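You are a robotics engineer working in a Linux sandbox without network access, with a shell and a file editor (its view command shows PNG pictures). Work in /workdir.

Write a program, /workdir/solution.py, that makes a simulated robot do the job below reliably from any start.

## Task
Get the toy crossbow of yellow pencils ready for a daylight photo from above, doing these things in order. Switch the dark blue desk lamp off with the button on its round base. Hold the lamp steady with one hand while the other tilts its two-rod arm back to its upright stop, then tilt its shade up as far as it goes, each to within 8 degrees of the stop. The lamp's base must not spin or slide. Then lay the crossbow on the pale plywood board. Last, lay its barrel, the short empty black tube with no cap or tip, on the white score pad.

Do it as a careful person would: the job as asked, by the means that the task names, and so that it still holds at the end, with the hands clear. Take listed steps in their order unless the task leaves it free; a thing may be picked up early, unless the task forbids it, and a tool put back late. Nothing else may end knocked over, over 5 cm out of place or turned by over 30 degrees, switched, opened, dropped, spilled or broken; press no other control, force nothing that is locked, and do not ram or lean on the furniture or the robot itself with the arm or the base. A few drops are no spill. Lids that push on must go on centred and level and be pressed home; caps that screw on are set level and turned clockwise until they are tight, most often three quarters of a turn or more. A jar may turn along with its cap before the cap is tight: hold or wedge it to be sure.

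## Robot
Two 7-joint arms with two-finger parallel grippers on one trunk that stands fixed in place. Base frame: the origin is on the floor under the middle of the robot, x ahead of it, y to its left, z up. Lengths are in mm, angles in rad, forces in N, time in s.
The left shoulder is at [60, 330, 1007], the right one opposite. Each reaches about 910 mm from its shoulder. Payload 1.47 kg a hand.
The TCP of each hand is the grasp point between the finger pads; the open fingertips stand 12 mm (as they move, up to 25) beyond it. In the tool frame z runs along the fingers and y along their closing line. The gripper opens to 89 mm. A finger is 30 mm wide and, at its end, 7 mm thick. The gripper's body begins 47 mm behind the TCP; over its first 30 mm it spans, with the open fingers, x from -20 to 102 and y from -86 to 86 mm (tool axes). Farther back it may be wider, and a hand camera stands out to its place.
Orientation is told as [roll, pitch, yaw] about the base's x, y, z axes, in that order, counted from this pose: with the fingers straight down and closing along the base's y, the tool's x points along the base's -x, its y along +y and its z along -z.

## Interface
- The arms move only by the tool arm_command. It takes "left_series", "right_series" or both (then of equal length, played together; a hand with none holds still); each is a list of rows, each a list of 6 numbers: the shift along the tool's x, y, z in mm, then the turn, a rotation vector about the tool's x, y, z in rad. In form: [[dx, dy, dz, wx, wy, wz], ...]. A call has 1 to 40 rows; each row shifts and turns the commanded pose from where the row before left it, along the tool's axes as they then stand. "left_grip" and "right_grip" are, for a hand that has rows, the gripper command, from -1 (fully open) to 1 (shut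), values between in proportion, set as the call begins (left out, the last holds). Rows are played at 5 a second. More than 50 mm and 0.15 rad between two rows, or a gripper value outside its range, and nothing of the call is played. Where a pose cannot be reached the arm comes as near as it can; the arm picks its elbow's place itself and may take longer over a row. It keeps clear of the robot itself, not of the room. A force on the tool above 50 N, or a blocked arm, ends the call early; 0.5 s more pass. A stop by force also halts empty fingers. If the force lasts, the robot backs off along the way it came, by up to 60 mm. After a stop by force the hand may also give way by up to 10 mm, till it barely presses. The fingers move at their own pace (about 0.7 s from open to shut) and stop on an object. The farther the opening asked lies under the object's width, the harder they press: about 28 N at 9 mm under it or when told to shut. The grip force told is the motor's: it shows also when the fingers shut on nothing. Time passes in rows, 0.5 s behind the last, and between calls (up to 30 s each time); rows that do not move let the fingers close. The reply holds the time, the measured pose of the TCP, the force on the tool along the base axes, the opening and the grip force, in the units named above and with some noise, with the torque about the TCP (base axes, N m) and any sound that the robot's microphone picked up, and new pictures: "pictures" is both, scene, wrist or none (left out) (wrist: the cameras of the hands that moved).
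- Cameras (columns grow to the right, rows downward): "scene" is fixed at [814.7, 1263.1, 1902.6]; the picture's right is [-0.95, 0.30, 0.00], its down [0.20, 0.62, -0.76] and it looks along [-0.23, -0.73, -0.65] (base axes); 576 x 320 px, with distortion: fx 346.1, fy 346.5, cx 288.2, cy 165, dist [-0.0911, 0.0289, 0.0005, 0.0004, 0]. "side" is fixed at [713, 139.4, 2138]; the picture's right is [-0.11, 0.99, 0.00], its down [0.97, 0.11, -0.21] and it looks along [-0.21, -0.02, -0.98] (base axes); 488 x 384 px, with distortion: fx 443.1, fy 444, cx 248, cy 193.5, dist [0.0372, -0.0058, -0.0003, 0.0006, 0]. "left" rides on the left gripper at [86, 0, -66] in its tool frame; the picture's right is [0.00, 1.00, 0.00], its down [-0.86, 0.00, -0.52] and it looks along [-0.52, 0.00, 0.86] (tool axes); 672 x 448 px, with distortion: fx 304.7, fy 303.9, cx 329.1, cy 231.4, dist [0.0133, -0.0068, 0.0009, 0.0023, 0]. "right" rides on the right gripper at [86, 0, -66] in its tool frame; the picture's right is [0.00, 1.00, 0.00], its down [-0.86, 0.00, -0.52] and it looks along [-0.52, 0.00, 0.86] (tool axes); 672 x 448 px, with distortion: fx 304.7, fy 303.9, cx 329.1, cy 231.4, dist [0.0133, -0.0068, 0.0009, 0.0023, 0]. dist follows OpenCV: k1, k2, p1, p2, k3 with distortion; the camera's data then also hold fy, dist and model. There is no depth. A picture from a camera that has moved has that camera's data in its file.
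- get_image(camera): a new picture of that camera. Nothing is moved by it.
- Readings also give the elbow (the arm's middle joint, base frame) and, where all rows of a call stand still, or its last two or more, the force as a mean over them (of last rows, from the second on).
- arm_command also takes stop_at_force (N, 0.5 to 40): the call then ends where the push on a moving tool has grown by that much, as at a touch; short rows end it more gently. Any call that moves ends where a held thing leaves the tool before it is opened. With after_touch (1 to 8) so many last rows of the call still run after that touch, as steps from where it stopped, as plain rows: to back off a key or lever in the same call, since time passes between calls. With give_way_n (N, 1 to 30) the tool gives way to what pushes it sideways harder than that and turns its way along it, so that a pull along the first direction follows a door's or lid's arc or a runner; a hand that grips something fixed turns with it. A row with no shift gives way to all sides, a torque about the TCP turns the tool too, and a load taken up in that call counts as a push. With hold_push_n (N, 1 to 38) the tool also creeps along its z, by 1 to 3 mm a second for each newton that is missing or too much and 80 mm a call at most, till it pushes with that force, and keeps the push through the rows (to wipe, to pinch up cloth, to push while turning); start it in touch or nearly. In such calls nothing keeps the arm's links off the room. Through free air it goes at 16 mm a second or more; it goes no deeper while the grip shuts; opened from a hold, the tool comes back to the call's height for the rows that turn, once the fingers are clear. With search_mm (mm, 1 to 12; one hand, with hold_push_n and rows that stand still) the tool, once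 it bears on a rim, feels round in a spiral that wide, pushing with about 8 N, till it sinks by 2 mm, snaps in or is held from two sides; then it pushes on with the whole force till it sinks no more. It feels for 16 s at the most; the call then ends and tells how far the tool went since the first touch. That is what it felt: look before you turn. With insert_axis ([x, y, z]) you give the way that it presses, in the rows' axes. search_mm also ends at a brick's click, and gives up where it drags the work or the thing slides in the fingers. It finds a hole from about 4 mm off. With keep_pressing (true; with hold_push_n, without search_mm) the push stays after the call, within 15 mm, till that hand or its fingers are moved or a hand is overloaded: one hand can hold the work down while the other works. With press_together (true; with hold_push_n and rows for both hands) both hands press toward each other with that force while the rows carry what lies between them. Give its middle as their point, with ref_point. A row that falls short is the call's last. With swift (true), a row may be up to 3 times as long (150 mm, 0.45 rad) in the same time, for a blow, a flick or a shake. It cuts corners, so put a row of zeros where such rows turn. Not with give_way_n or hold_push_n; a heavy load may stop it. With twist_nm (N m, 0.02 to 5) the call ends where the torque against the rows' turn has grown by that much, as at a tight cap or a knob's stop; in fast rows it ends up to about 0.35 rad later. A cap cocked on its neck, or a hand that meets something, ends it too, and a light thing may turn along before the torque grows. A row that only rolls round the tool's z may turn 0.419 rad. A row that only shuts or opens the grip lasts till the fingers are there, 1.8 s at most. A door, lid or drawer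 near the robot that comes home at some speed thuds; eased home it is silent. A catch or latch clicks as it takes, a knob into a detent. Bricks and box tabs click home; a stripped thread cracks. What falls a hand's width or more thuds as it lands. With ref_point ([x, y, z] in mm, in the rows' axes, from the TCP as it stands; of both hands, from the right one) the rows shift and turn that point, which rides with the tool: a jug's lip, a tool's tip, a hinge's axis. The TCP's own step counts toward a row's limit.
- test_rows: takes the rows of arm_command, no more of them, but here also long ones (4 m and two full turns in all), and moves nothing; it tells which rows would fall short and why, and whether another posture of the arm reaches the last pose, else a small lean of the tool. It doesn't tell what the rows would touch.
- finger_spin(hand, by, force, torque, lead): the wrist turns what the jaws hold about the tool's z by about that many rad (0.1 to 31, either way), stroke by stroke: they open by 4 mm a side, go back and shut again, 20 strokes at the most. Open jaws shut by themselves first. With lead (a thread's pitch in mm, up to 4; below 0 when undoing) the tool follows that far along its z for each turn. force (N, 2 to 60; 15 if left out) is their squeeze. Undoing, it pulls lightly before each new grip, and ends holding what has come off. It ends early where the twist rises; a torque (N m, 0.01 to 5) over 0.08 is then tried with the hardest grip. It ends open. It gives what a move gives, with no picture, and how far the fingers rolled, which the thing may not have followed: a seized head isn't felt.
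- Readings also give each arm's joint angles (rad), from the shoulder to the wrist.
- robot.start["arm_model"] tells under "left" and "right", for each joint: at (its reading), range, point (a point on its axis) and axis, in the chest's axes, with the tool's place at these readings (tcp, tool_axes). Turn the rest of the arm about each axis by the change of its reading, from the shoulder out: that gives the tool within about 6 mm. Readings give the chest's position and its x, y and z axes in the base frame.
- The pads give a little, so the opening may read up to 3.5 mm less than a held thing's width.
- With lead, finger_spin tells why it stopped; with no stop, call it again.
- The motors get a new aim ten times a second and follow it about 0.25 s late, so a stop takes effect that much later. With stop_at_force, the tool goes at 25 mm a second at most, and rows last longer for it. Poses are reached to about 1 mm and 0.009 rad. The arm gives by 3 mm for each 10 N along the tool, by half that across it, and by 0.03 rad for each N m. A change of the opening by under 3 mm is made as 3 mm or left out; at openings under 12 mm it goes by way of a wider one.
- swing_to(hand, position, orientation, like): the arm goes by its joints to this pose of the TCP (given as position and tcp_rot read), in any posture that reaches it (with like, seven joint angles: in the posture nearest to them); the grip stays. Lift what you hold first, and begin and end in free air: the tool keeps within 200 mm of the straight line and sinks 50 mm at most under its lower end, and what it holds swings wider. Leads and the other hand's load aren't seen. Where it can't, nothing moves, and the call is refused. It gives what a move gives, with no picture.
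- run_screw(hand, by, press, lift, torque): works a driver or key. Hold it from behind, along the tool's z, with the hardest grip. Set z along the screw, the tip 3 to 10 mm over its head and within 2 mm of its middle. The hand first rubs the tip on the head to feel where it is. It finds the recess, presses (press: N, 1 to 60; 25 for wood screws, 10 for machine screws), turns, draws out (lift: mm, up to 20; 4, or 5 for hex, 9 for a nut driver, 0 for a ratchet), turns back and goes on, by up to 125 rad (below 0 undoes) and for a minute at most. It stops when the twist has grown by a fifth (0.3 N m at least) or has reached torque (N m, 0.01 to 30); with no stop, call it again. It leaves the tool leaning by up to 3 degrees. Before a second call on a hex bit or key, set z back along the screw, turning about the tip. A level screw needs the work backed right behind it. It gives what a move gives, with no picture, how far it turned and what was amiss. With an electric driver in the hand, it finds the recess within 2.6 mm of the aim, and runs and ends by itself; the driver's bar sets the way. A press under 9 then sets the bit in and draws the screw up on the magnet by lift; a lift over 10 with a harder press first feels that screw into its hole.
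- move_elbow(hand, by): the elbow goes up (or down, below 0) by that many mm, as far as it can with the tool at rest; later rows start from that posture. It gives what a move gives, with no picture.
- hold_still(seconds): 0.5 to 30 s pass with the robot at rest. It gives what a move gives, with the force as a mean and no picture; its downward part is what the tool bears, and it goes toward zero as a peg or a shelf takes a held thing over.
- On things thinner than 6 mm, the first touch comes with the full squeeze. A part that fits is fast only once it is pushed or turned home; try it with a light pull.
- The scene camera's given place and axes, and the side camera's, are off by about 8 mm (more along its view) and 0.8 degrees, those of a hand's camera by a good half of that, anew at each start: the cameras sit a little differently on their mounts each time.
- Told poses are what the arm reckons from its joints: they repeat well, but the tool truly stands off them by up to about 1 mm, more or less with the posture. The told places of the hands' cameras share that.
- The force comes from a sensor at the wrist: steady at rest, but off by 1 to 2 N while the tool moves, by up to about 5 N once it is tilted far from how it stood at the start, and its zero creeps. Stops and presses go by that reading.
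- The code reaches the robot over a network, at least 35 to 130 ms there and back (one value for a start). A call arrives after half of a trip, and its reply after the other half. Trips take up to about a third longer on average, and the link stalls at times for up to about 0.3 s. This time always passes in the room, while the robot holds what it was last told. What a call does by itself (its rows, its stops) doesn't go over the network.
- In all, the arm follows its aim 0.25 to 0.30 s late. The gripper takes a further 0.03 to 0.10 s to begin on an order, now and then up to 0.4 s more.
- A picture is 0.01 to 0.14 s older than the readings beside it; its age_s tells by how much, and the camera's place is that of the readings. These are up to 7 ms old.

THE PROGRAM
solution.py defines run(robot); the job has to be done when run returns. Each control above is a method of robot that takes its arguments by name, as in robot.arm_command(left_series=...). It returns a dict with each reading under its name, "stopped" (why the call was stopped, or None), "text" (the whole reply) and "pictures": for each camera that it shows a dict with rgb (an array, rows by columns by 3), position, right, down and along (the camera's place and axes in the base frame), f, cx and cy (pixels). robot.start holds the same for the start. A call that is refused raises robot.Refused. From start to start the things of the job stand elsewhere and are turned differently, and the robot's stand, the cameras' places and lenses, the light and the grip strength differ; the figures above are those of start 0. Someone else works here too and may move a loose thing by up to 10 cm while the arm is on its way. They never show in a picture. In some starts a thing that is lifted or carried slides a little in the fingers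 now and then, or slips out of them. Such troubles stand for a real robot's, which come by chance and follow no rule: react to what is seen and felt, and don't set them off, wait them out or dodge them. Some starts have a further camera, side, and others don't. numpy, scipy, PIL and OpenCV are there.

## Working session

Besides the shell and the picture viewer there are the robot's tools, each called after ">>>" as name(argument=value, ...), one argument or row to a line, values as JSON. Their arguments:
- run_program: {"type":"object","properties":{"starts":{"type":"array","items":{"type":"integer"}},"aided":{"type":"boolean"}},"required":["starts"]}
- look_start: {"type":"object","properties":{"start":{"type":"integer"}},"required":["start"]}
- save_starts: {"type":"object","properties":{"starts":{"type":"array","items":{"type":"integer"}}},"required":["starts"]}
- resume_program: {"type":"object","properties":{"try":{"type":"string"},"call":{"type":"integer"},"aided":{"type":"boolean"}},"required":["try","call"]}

Start 0 reads:
clock: 0.0
left_position: [246.4, 204.8, 1382.6]
left_tcp_rot: [0.0, 0.0, 0.0]
left_contact_force: [0.0, 0.0, 0.0]
left_wrist_torque: [0.0, 0.0, 0.0]
left_gripper_width: 88.8
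left_grip_force: 0.2
left_joint angles: [0.723, -0.126, -0.093, 0.737, -0.021, 2.531, -2.529]
left_elbow: [74.1, 323.9, 1303.8]
right_position: [326.8, -330.2, 1229.5]
right_tcp_rot: [0.0, 0.0, 0.0]
right_contact_force: [0.0, 0.0, 0.0]
right_wrist_torque: [0.0, 0.0, 0.0]
right_gripper_width: 88.8
right_grip_force: 0.0
right_joint angles: [1.052, -0.702, -0.497, 1.73, -0.351, 2.025, -2.639]
right_elbow: [6.0, -476.0, 1261.0]
chest position: [-0.3, -0.1, 1006.9]
chest axes: [[1.0, 0.0, 0.0], [0.0, 1.0, 0.0], [0.0, 0.0, 1.0]]
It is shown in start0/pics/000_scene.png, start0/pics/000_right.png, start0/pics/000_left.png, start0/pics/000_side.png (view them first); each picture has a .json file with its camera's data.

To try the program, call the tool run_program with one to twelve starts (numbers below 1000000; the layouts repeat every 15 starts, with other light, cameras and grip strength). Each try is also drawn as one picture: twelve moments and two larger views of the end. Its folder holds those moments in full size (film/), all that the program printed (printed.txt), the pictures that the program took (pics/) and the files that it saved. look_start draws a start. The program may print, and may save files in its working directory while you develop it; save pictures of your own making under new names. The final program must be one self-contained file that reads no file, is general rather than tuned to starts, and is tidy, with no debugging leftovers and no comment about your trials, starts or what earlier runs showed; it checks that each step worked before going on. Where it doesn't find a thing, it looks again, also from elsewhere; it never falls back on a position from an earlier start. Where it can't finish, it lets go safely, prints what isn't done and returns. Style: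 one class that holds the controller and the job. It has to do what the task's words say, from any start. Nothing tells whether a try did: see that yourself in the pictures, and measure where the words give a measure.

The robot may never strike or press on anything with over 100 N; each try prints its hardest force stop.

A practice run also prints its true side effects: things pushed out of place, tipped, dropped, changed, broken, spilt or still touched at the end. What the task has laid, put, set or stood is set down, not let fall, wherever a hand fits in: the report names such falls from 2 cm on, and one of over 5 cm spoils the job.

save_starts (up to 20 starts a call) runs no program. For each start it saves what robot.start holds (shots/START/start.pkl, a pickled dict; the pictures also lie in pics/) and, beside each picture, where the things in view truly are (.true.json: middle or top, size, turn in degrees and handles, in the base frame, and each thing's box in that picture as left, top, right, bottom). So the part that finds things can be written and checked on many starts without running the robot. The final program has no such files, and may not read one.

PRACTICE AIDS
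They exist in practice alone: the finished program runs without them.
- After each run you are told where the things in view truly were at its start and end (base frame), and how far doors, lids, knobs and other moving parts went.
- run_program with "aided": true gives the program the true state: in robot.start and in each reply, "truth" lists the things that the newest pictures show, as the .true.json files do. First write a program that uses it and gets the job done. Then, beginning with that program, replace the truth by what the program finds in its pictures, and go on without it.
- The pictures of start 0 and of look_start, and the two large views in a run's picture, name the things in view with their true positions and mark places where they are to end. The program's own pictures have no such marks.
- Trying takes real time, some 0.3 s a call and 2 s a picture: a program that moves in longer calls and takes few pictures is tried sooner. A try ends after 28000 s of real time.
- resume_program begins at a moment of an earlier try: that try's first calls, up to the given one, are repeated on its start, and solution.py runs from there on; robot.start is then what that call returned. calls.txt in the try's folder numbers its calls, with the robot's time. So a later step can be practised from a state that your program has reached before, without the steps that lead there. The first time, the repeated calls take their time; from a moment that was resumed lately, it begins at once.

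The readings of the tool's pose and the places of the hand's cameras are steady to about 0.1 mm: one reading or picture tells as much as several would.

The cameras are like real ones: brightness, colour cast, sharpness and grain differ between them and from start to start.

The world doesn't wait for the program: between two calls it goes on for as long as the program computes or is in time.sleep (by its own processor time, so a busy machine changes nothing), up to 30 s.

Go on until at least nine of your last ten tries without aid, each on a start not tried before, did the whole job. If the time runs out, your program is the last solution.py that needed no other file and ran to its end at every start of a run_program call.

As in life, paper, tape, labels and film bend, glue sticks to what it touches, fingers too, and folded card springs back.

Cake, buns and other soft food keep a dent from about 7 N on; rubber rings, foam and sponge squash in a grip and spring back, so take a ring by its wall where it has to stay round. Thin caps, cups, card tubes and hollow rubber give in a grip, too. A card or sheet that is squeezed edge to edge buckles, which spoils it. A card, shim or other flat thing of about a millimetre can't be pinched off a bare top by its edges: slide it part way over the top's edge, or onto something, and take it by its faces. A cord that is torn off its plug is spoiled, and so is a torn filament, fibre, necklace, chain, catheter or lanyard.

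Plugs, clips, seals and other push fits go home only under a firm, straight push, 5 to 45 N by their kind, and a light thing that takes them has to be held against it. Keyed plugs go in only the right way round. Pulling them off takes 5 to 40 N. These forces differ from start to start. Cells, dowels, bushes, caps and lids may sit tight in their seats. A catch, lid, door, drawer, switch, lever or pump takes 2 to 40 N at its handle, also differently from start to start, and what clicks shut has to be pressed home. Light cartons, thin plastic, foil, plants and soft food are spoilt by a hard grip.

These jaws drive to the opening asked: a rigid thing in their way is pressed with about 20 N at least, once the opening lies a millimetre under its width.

```bash
cd /workdir; ls -laR . | head -50; cat start0/pics/*.json; nproc; free -g; python3 -c "import cv2, scipy, numpy, sys; print(cv2.__version__, scipy.__version__, numpy.__version__, sys.version)"; pip list 2>/dev/null
```

```text
.:
total 16
drwxr-xr-x  4 agent agent 4096 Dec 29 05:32 .
drwxr-xr-x 22 root  root  4096 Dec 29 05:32 ..
drwxr-xr-x  2 agent agent 4096 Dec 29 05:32 pics
drwxr-xr-x  3 agent agent 4096 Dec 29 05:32 start0

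./pics:
total 8
drwxr-xr-x 2 agent agent 4096 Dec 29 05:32 .
drwxr-xr-x 4 agent agent 4096 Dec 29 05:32 ..

./start0:
total 12
drwxr-xr-x 3 agent agent 4096 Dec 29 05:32 .
drwxr-xr-x 4 agent agent 4096 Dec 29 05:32 ..
drwxr-xr-x 2 agent agent 4096 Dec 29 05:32 pics

./start0/pics:
total 1264
drwxr-xr-x 2 agent agent   4096 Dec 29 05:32 .
drwxr-xr-x 3 agent agent   4096 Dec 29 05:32 ..
-rw-r--r-- 1 agent agent    270 Jan  1  1970 000_left.json
-rw-r--r-- 1 agent agent 397376 Jan  1  1970 000_left.png
-rw-r--r-- 1 agent agent    274 Jan  1  1970 000_right.json
-rw-r--r-- 1 agent agent 336053 Jan  1  1970 000_right.png
-rw-r--r-- 1 agent agent    274 Jan  1  1970 000_scene.json
-rw-r--r-- 1 agent agent 249572 Jan  1  1970 000_scene.png
-rw-r--r-- 1 agent agent    275 Jan  1  1970 000_side.json
-rw-r--r-- 1 agent agent 277988 Jan  1  1970 000_side.png
{"position": [160.5, 205.0, 1448.7], "right": [-0.0003, 1.0, -0.0001], "down": [0.8553, 0.0003, 0.518], "along": [0.518, 0.0001, -0.8553], "f": 304.7, "cx": 329.1, "cy": 231.4, "fy": 303.9, "dist": [0.0133, -0.0068, 0.0009, 0.0023, 0], "model": "radial", "age_s": 0.087}{"position": [241.1, -330.9, 1295.4], "right": [-0.0005, 1.0, -0.0008], "down": [0.8556, 0.0008, 0.5176], "along": [0.5176, -0.0004, -0.8556], "f": 304.7, "cx": 329.1, "cy": 231.4, "fy": 303.9, "dist": [0.0133, -0.0068, 0.0009, 0.0023, 0], "model": "radial", "age_s": 0.082}{"position": [814.7, 1263.1, 1902.6], "right": [-0.9531, 0.3026, 0.0], "down": [0.1961, 0.6176, -0.7616], "along": [-0.2305, -0.7259, -0.648], "f": 346.1, "cx": 288.2, "cy": 165.0, "fy": 346.5, "dist": [-0.0911, 0.0289, 0.0005, 0.0004, 0], "model": "radial", "age_s": 0.086}{"position": [713.0, 139.4, 2138.0], "right": [-0.1111, 0.9938, 0.0], "down": [0.9707, 0.1085, -0.2144], "along": [-0.2131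, -0.0238, -0.9767], "f": 443.1, "cx": 248.0, "cy": 193.5, "fy": 444.0, "dist": [0.0372, -0.0058, -0.0003, 0.0006, 0], "model": "radial", "age_s": 0.083}2
               total        used        free      shared  buff/cache   available
Mem:               3           0           3           0           0           3
Swap:              0           0           0
4.12.0 1.16.1 2.3.5 3.13.15 (main, Aug  5 2026, 12:25:43) [GCC 15.3.0]
```

View /workdir/start0/pics/000_scene.png

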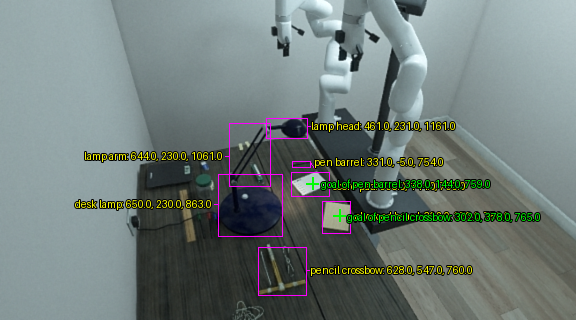

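View /workdir/start0/pics/000_right.png

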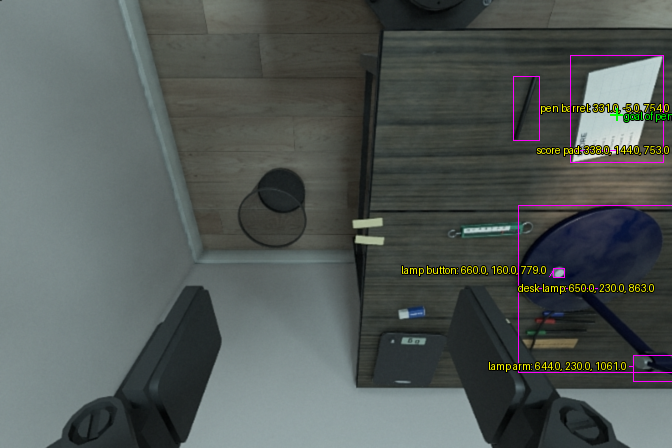

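View /workdir/start0/pics/000_left.png

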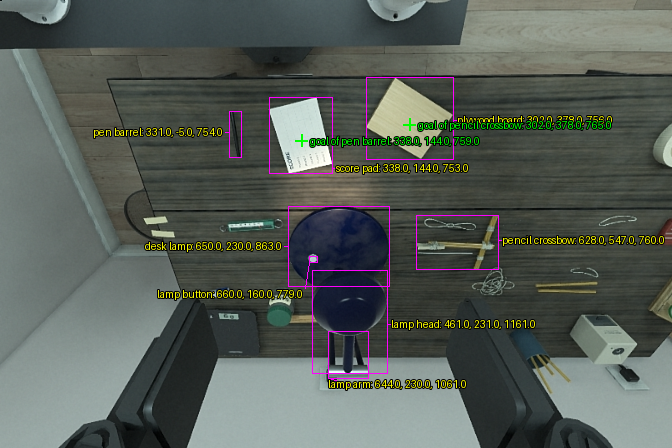

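View /workdir/start0/pics/000_side.png

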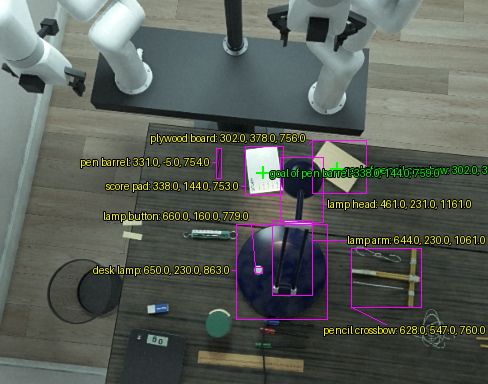

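>>> save_starts(
  starts=[0,1,2,3,4,5,6,7,8,9,10,11,12,13,14],
)

```text
shots/0: start.pkl, pics/000_scene.true.json, pics/000_right.true.json, pics/000_left.true.json, pics/000_side.true.json
shots/1: start.pkl, pics/000_scene.true.json, pics/000_right.true.json, pics/000_left.true.json, pics/000_side.true.json
shots/2: start.pkl, pics/000_scene.true.json, pics/000_right.true.json, pics/000_left.true.json, pics/000_side.true.json
shots/3: start.pkl, pics/000_scene.true.json, pics/000_right.true.json, pics/000_left.true.json, pics/000_side.true.json
shots/4: start.pkl, pics/000_scene.true.json, pics/000_right.true.json, pics/000_left.true.json, pics/000_side.true.json
shots/5: start.pkl, pics/000_scene.true.json, pics/000_right.true.json, pics/000_left.true.json, pics/000_side.true.json
shots/6: start.pkl, pics/000_scene.true.json, pics/000_right.true.json, pics/000_left.true.json, pics/000_side.true.json
shots/7: start.pkl, pics/000_scene.true.json, pics/000_right.true.json, pics/000_left.true.json, pics/000_side.true.json
shots/8: start.pkl, pics/000_scene.true.json, pics/000_right.true.json, pics/000_left.true.json, pics/000_side.true.json
shots/9: start.pkl, pics/000_scene.true.json, pics/000_right.true.json, pics/000_left.true.json, pics/000_side.true.json
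shots/10: start.pkl, pics/000_scene.true.json, pics/000_right.true.json, pics/000_left.true.json, pics/000_side.true.json
shots/11: start.pkl, pics/000_scene.true.json, pics/000_right.true.json, pics/000_left.true.json, pics/000_side.true.json
shots/12: start.pkl, pics/000_scene.true.json, pics/000_right.true.json, pics/000_left.true.json, pics/000_side.true.json
shots/13: start.pkl, pics/000_scene.true.json, pics/000_right.true.json, pics/000_left.true.json, pics/000_side.true.json
shots/14: start.pkl, pics/000_scene.true.json, pics/000_right.true.json, pics/000_left.true.json, pics/000_side.true.json
```

```bash
cd /workdir; ls -R shots/0 shots/1; for f in shots/0/pics/*.true.json; do echo $f; cat $f; echo; done; python3 -c "
import pickle
d=pickle.load(open('shots/0/start.pkl','rb'))
for k,v in d.items():
    if k=='pictures':
        for c,p in v.items(): print(c,{a:(b.shape if a=='rgb' else b) for a,b in p.items()})
    else: print(k,repr(v))
"
```

```text
shots/0:
pics
start.pkl

shots/0/pics:
000_left.json
000_left.png
000_left.true.json
000_right.json
000_right.png
000_right.true.json
000_scene.json
000_scene.png
000_scene.true.json
000_side.json
000_side.png
000_side.true.json

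shots/1:
pics
start.pkl

shots/1/pics:
000_left.json
000_left.png
000_left.true.json
000_right.json
000_right.png
000_right.true.json
000_scene.json
000_scene.png
000_scene.true.json
000_side.json
000_side.png
000_side.true.json
shots/0/pics/000_left.true.json
{"time_s": 0.0, "things": [{"name": "lamp button", "centre": [660.0, 160.0, 779.0], "handles": [[660.0, 160.0, 783.0]], "moves": "slides", "axis": [0.0, 0.0, -1.0], "now": -0.0, "shut_open": [0.0, 3.0], "box": [309, 256, 317, 262]}, {"name": "desk lamp", "centre": [650.0, 230.0, 863.0], "size": [278.0, 278.0, 226.0], "yaw": -90.0, "tilt": 0, "foot_top_z": [750.0, 976.0], "box": [288, 206, 389, 286]}, {"name": "lamp arm", "centre": [644.0, 230.0, 1061.0], "handles": [[616.0, 208.0, 1104.0]], "moves": "turns", "axis": [0.0, -1.0, 0.0], "pivot": [710.0, 230.0, 960.0], "now": 15.3, "shut_open": [-25.0, 35.0], "box": [328, 331, 368, 378]}, {"name": "lamp head", "centre": [461.0, 231.0, 1161.0], "handles": [[513.0, 230.0, 1160.0]], "moves": "turns", "axis": [0.0, -1.0, 0.0], "pivot": [568.0, 230.0, 1175.0], "now": 0.0, "shut_open": [-50.0, 25.0], "box": [312, 270, 387, 373]}, {"name": "pencil crossbow", "centre": [628.0, 547.0, 760.0], "size": [206.0, 175.0, 20.0], "yaw": -90.0, "tilt": 0, "foot_top_z": [750.0, 770.0], "box": [416, 215, 498, 269]}, {"name": "plywood board", "centre": [302.0, 378.0, 756.0], "size": [150.0, 110.0, 12.0], "yaw": -119.0, "tilt": 0, "foot_top_z": [750.0, 762.0], "box": [366, 77, 453, 159]}, {"name": "pen barrel", "centre": [331.0, -5.0, 754.0], "size": [100.0, 9.0, 8.0], "yaw": 180.0, "tilt": 0, "foot_top_z": [750.0, 758.0], "box": [229, 111, 241, 157]}, {"name": "score pad", "centre": [338.0, 144.0, 753.0], "size": [148.0, 105.0, 6.0], "yaw": -167.0, "tilt": 0, "foot_top_z": [750.0, 756.0],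 "box": [269, 97, 332, 173]}]}
shots/0/pics/000_right.true.json
{"time_s": 0.0, "things": [{"name": "lamp button", "centre": [660.0, 160.0, 779.0], "handles": [[660.0, 160.0, 783.0]], "moves": "slides", "axis": [0.0, 0.0, -1.0], "now": -0.0, "shut_open": [0.0, 3.0], "box": [553, 268, 564, 277]}, {"name": "desk lamp", "centre": [650.0, 230.0, 863.0], "size": [278.0, 278.0, 226.0], "yaw": -90.0, "tilt": 0, "foot_top_z": [750.0, 976.0], "box": [518, 205, 676, 372]}, {"name": "lamp arm", "centre": [644.0, 230.0, 1061.0], "handles": [[616.0, 208.0, 1104.0]], "moves": "turns", "axis": [0.0, -1.0, 0.0], "pivot": [710.0, 230.0, 960.0], "now": 15.3, "shut_open": [-25.0, 35.0], "box": [633, 355, 684, 381]}, {"name": "lamp head", "centre": [461.0, 231.0, 1161.0], "handles": [[513.0, 230.0, 1160.0]], "moves": "turns", "axis": [0.0, -1.0, 0.0], "pivot": [568.0, 230.0, 1175.0], "now": 0.0, "shut_open": [-50.0, 25.0]}, {"name": "pencil crossbow", "centre": [628.0, 547.0, 760.0], "size": [206.0, 175.0, 20.0], "yaw": -90.0, "tilt": 0, "foot_top_z": [750.0, 770.0]}, {"name": "plywood board", "centre": [302.0, 378.0, 756.0], "size": [150.0, 110.0, 12.0], "yaw": -119.0, "tilt": 0, "foot_top_z": [750.0, 762.0]}, {"name": "pen barrel", "centre": [331.0, -5.0, 754.0], "size": [100.0, 9.0, 8.0], "yaw": 180.0, "tilt": 0, "foot_top_z": [750.0, 758.0], "box": [513, 76, 539, 140]}, {"name": "score pad", "centre": [338.0, 144.0, 753.0], "size": [148.0, 105.0, 6.0], "yaw": -167.0, "tilt": 0, "foot_top_z": [750.0, 756.0], "box": [570, 55, 663, 162]}]}
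shots/0/pics/000_scene.true.json
{"time_s": 0.0, "things": [{"name": "lamp button", "centre": [660.0, 160.0, 779.0], "handles": [[660.0, 160.0, 783.0]], "moves": "slides", "axis": [0.0, 0.0, -1.0], "now": -0.0, "shut_open": [0.0, 3.0]}, {"name": "desk lamp", "centre": [650.0, 230.0, 863.0], "size": [278.0, 278.0, 226.0], "yaw": -90.0, "tilt": 0, "foot_top_z": [750.0, 976.0], "box": [218, 174, 282, 236]}, {"name": "lamp arm", "centre": [644.0, 230.0, 1061.0], "handles": [[616.0, 208.0, 1104.0]], "moves": "turns", "axis": [0.0, -1.0, 0.0], "pivot": [710.0, 230.0, 960.0], "now": 15.3, "shut_open": [-25.0, 35.0], "box": [229, 123, 270, 186]}, {"name": "lamp head", "centre": [461.0, 231.0, 1161.0], "handles": [[513.0, 230.0, 1160.0]], "moves": "turns", "axis": [0.0, -1.0, 0.0], "pivot": [568.0, 230.0, 1175.0], "now": 0.0, "shut_open": [-50.0, 25.0], "box": [266, 118, 307, 138]}, {"name": "pencil crossbow", "centre": [628.0, 547.0, 760.0], "size": [206.0, 175.0, 20.0], "yaw": -90.0, "tilt": 0, "foot_top_z": [750.0, 770.0], "box": [258, 247, 306, 295]}, {"name": "plywood board", "centre": [302.0, 378.0, 756.0], "size": [150.0, 110.0, 12.0], "yaw": -119.0, "tilt": 0, "foot_top_z": [750.0, 762.0], "box": [322, 201, 350, 233]}, {"name": "pen barrel", "centre": [331.0, -5.0, 754.0], "size": [100.0, 9.0, 8.0], "yaw": 180.0, "tilt": 0, "foot_top_z": [750.0, 758.0], "box": [292, 161, 310, 167]}, {"name": "score pad", "centre": [338.0, 144.0, 753.0], "size": [148.0, 105.0, 6.0], "yaw": -167.0, "tilt": 0, "foot_top_z": [750.0, 756.0], "box": [291, 172, 329, 196]}]}
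shots/0/pics/000_side.true.json
{"time_s": 0.0, "things": [{"name": "lamp button", "centre": [660.0, 160.0, 779.0], "handles": [[660.0, 160.0, 783.0]], "moves": "slides", "axis": [0.0, 0.0, -1.0], "now": -0.0, "shut_open": [0.0, 3.0], "box": [255, 267, 262, 273]}, {"name": "desk lamp", "centre": [650.0, 230.0, 863.0], "size": [278.0, 278.0, 226.0], "yaw": -90.0, "tilt": 0, "foot_top_z": [750.0, 976.0], "box": [236, 224, 327, 319]}, {"name": "lamp arm", "centre": [644.0, 230.0, 1061.0], "handles": [[616.0, 208.0, 1104.0]], "moves": "turns", "axis": [0.0, -1.0, 0.0], "pivot": [710.0, 230.0, 960.0], "now": 15.3, "shut_open": [-25.0, 35.0], "box": [272, 220, 312, 295]}, {"name": "lamp head", "centre": [461.0, 231.0, 1161.0], "handles": [[513.0, 230.0, 1160.0]], "moves": "turns", "axis": [0.0, -1.0, 0.0], "pivot": [568.0, 230.0, 1175.0], "now": 0.0, "shut_open": [-50.0, 25.0], "box": [280, 157, 323, 222]}, {"name": "pencil crossbow", "centre": [628.0, 547.0, 760.0], "size": [206.0, 175.0, 20.0], "yaw": -90.0, "tilt": 0, "foot_top_z": [750.0, 770.0], "box": [351, 248, 421, 307]}, {"name": "plywood board", "centre": [302.0, 378.0, 756.0], "size": [150.0, 110.0, 12.0], "yaw": -119.0, "tilt": 0, "foot_top_z": [750.0, 762.0], "box": [312, 140, 366, 193]}, {"name": "pen barrel", "centre": [331.0, -5.0, 754.0], "size": [100.0, 9.0, 8.0], "yaw": 180.0, "tilt": 0, "foot_top_z": [750.0, 758.0], "box": [216, 148, 221, 178]}, {"name": "score pad", "centre": [338.0, 144.0, 753.0], "size": [148.0, 105.0, 6.0], "yaw": -167.0, "tilt": 0, "foot_top_z": [750.0, 756.0], "box": [245, 146, 283, 194]}]}
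stopped None
text 'clock: 0.0\nleft_position: [246.4, 204.8, 1382.6]\nleft_tcp_rot: [0.0, 0.0, 0.0]\nleft_contact_force: [0.0, 0.0, 0.0]\nleft_wrist_torque: [0.0, 0.0, 0.0]\nleft_gripper_width: 88.8\nleft_grip_force: 0.2\nleft_joint angles: [0.723, -0.126, -0.093, 0.737, -0.021, 2.531, -2.529]\nleft_elbow: [74.1, 323.9, 1303.8]\nright_position: [326.8, -330.2, 1229.5]\nright_tcp_rot: [0.0, 0.0, 0.0]\nright_contact_force: [0.0, 0.0, 0.0]\nright_wrist_torque: [0.0, 0.0, 0.0]\nright_gripper_width: 88.8\nright_grip_force: 0.0\nright_joint angles: [1.052, -0.702, -0.497, 1.73, -0.351, 2.025, -2.639]\nright_elbow: [6.0, -476.0, 1261.0]\nchest position: [-0.3, -0.1, 1006.9]\nchest axes: [[1.0, 0.0, 0.0], [0.0, 1.0, 0.0], [0.0, 0.0, 1.0]]'
clock 0.0
left_position [246.4, 204.8, 1382.6]
left_tcp_rot [0.0, 0.0, 0.0]
left_contact_force [0.0, 0.0, 0.0]
left_wrist_torque [0.0, 0.0, 0.0]
left_gripper_width 88.8
left_grip_force 0.2
left_joint angles [0.723, -0.126, -0.093, 0.737, -0.021, 2.531, -2.529]
left_elbow [74.1, 323.9, 1303.8]
right_position [326.8, -330.2, 1229.5]
right_tcp_rot [0.0, 0.0, 0.0]
right_contact_force [0.0, 0.0, 0.0]
right_wrist_torque [0.0, 0.0, 0.0]
right_gripper_width 88.8
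right_grip_force 0.0
right_joint angles [1.052, -0.702, -0.497, 1.73, -0.351, 2.025, -2.639]
right_elbow [6.0, -476.0, 1261.0]
chest position [-0.3, -0.1, 1006.9]
chest axes [[1.0, 0.0, 0.0], [0.0, 1.0, 0.0], [0.0, 0.0, 1.0]]
scene {'position': array([ 814.7, 1263.1, 1902.6]), 'right': array([-0.9531,  0.3026,  0.    ]), 'down': array([ 0.1961,  0.6176, -0.7616]), 'along': array([-0.2305, -0.7259, -0.648 ]), 'f': 346.1, 'cx': 288.2, 'cy': 165.0, 'fy': 346.5, 'dist': array([-0.0911,  0.0289,  0.0005,  0.0004,  0.    ]), 'model': 'radial', 'age_s': 0.086, 'rgb': (320, 576, 3)}
right {'position': array([ 241.1, -330.9, 1295.4]), 'right': array([-5.e-04,  1.e+00, -8.e-04]), 'down': array([8.556e-01, 8.000e-04, 5.176e-01]), 'along': array([ 5.176e-01, -4.000e-04, -8.556e-01]), 'f': 304.7, 'cx': 329.1, 'cy': 231.4, 'fy': 303.9, 'dist': array([ 0.0133, -0.0068,  0.0009,  0.0023,  0.    ]), 'model': 'radial', 'age_s': 0.082, 'rgb': (448, 672, 3)}
left {'position': array([ 160.5,  205. , 1448.7]), 'right': array([-3.e-04,  1.e+00, -1.e-04]), 'down': array([8.553e-01, 3.000e-04, 5.180e-01]), 'along': array([ 5.180e-01,  1.000e-04, -8.553e-01]), 'f': 304.7, 'cx': 329.1, 'cy': 231.4, 'fy': 303.9, 'dist': array([ 0.0133, -0.0068,  0.0009,  0.0023,  0.    ]), 'model': 'radial', 'age_s': 0.087, 'rgb': (448, 672, 3)}
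side {'position': array([ 713. ,  139.4, 2138. ]), 'right': array([-0.1111,  0.9938,  0.    ]), 'down': array([ 0.9707,  0.1085, -0.2144]), 'along': array([-0.2131, -0.0238, -0.9767]), 'f': 443.1, 'cx': 248.0, 'cy': 193.5, 'fy': 444.0, 'dist': array([ 0.0372, -0.0058, -0.0003,  0.0006,  0.    ]), 'model': 'radial', 'age_s': 0.083, 'rgb': (384, 488, 3)}
arm_model {'left': {'at': [0.72274, -0.12601, -0.09268, 0.73618, -0.02094, 2.53073, -2.52828], 'range': [[-3.05433, 3.05433], [-2.02458, 2.05949], [-3.05433, 3.05433], [-0.05236, 3.15905], [-3.05433, 3.05433], [-1.65806, 3.10669], [-3.05433, 3.05433]], 'point': [[60.0, 330.0, 0.0], [60.0, 330.0, 0.0], [32.4, 354.4, 290.7], [74.5, 323.7, 297.2], [184.1, 248.4, 622.3], [184.1, 248.4, 622.3], [246.2, 204.7, 525.3]], 'axis': [[0.0, 0.0, -1.0], [0.6615, 0.75, 0.0], [0.0943, -0.0831, -0.9921], [0.5897, 0.8075, -0.0116], [-0.4687, 0.3305, -0.8192], [0.5757, 0.8176, 0.0004], [-0.0003, -0.0003, 1.0]], 'slides': [False, False, False, False, False, False, False], 'tcp': [246.3, 204.7, 375.5], 'tool_axes': [[-1.0, 0.0003, -0.0003], [0.0003, 1.0, 0.0003], [0.0003, 0.0003, -1.0]]}, 'right': {'at': [1.05331, -0.70127, -0.49707, 1.73032, -0.34994, 2.02511, -2.63981], 'range': [[-3.05433, 3.05433], [-2.02458, 2.05949], [-3.05433, 3.05433], [-0.05236, 3.15905], [-3.05433, 3.05433], [-1.65806, 3.10669], [-3.05433, 3.05433]], 'point': [[60.0, -330.0, 0.0], [60.0, -330.0, 0.0], [-33.5, -494.3, 223.9], [5.7, -476.0, 253.6], [260.3, -366.6, 469.3], [260.3, -366.6, 469.3], [326.9, -330.1, 372.3]], 'axis': [[0.0, 0.0, 1.0], [-0.8691, 0.4947, 0.0], [-0.3192, -0.5607, 0.764], [-0.5836, 0.7515, 0.3077], [0.7879, 0.4324, 0.4385], [-0.4809, 0.8768, -0.0005], [0.0, -0.0006, -1.0]], 'slides': [False, False, False, False, False, False, False], 'tcp': [326.9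, -330.2, 222.5], 'tool_axes': [[-1.0, 0.0002, 0.0], [0.0002, 1.0, -0.0006], [0.0, -0.0006, -1.0]]}}
```

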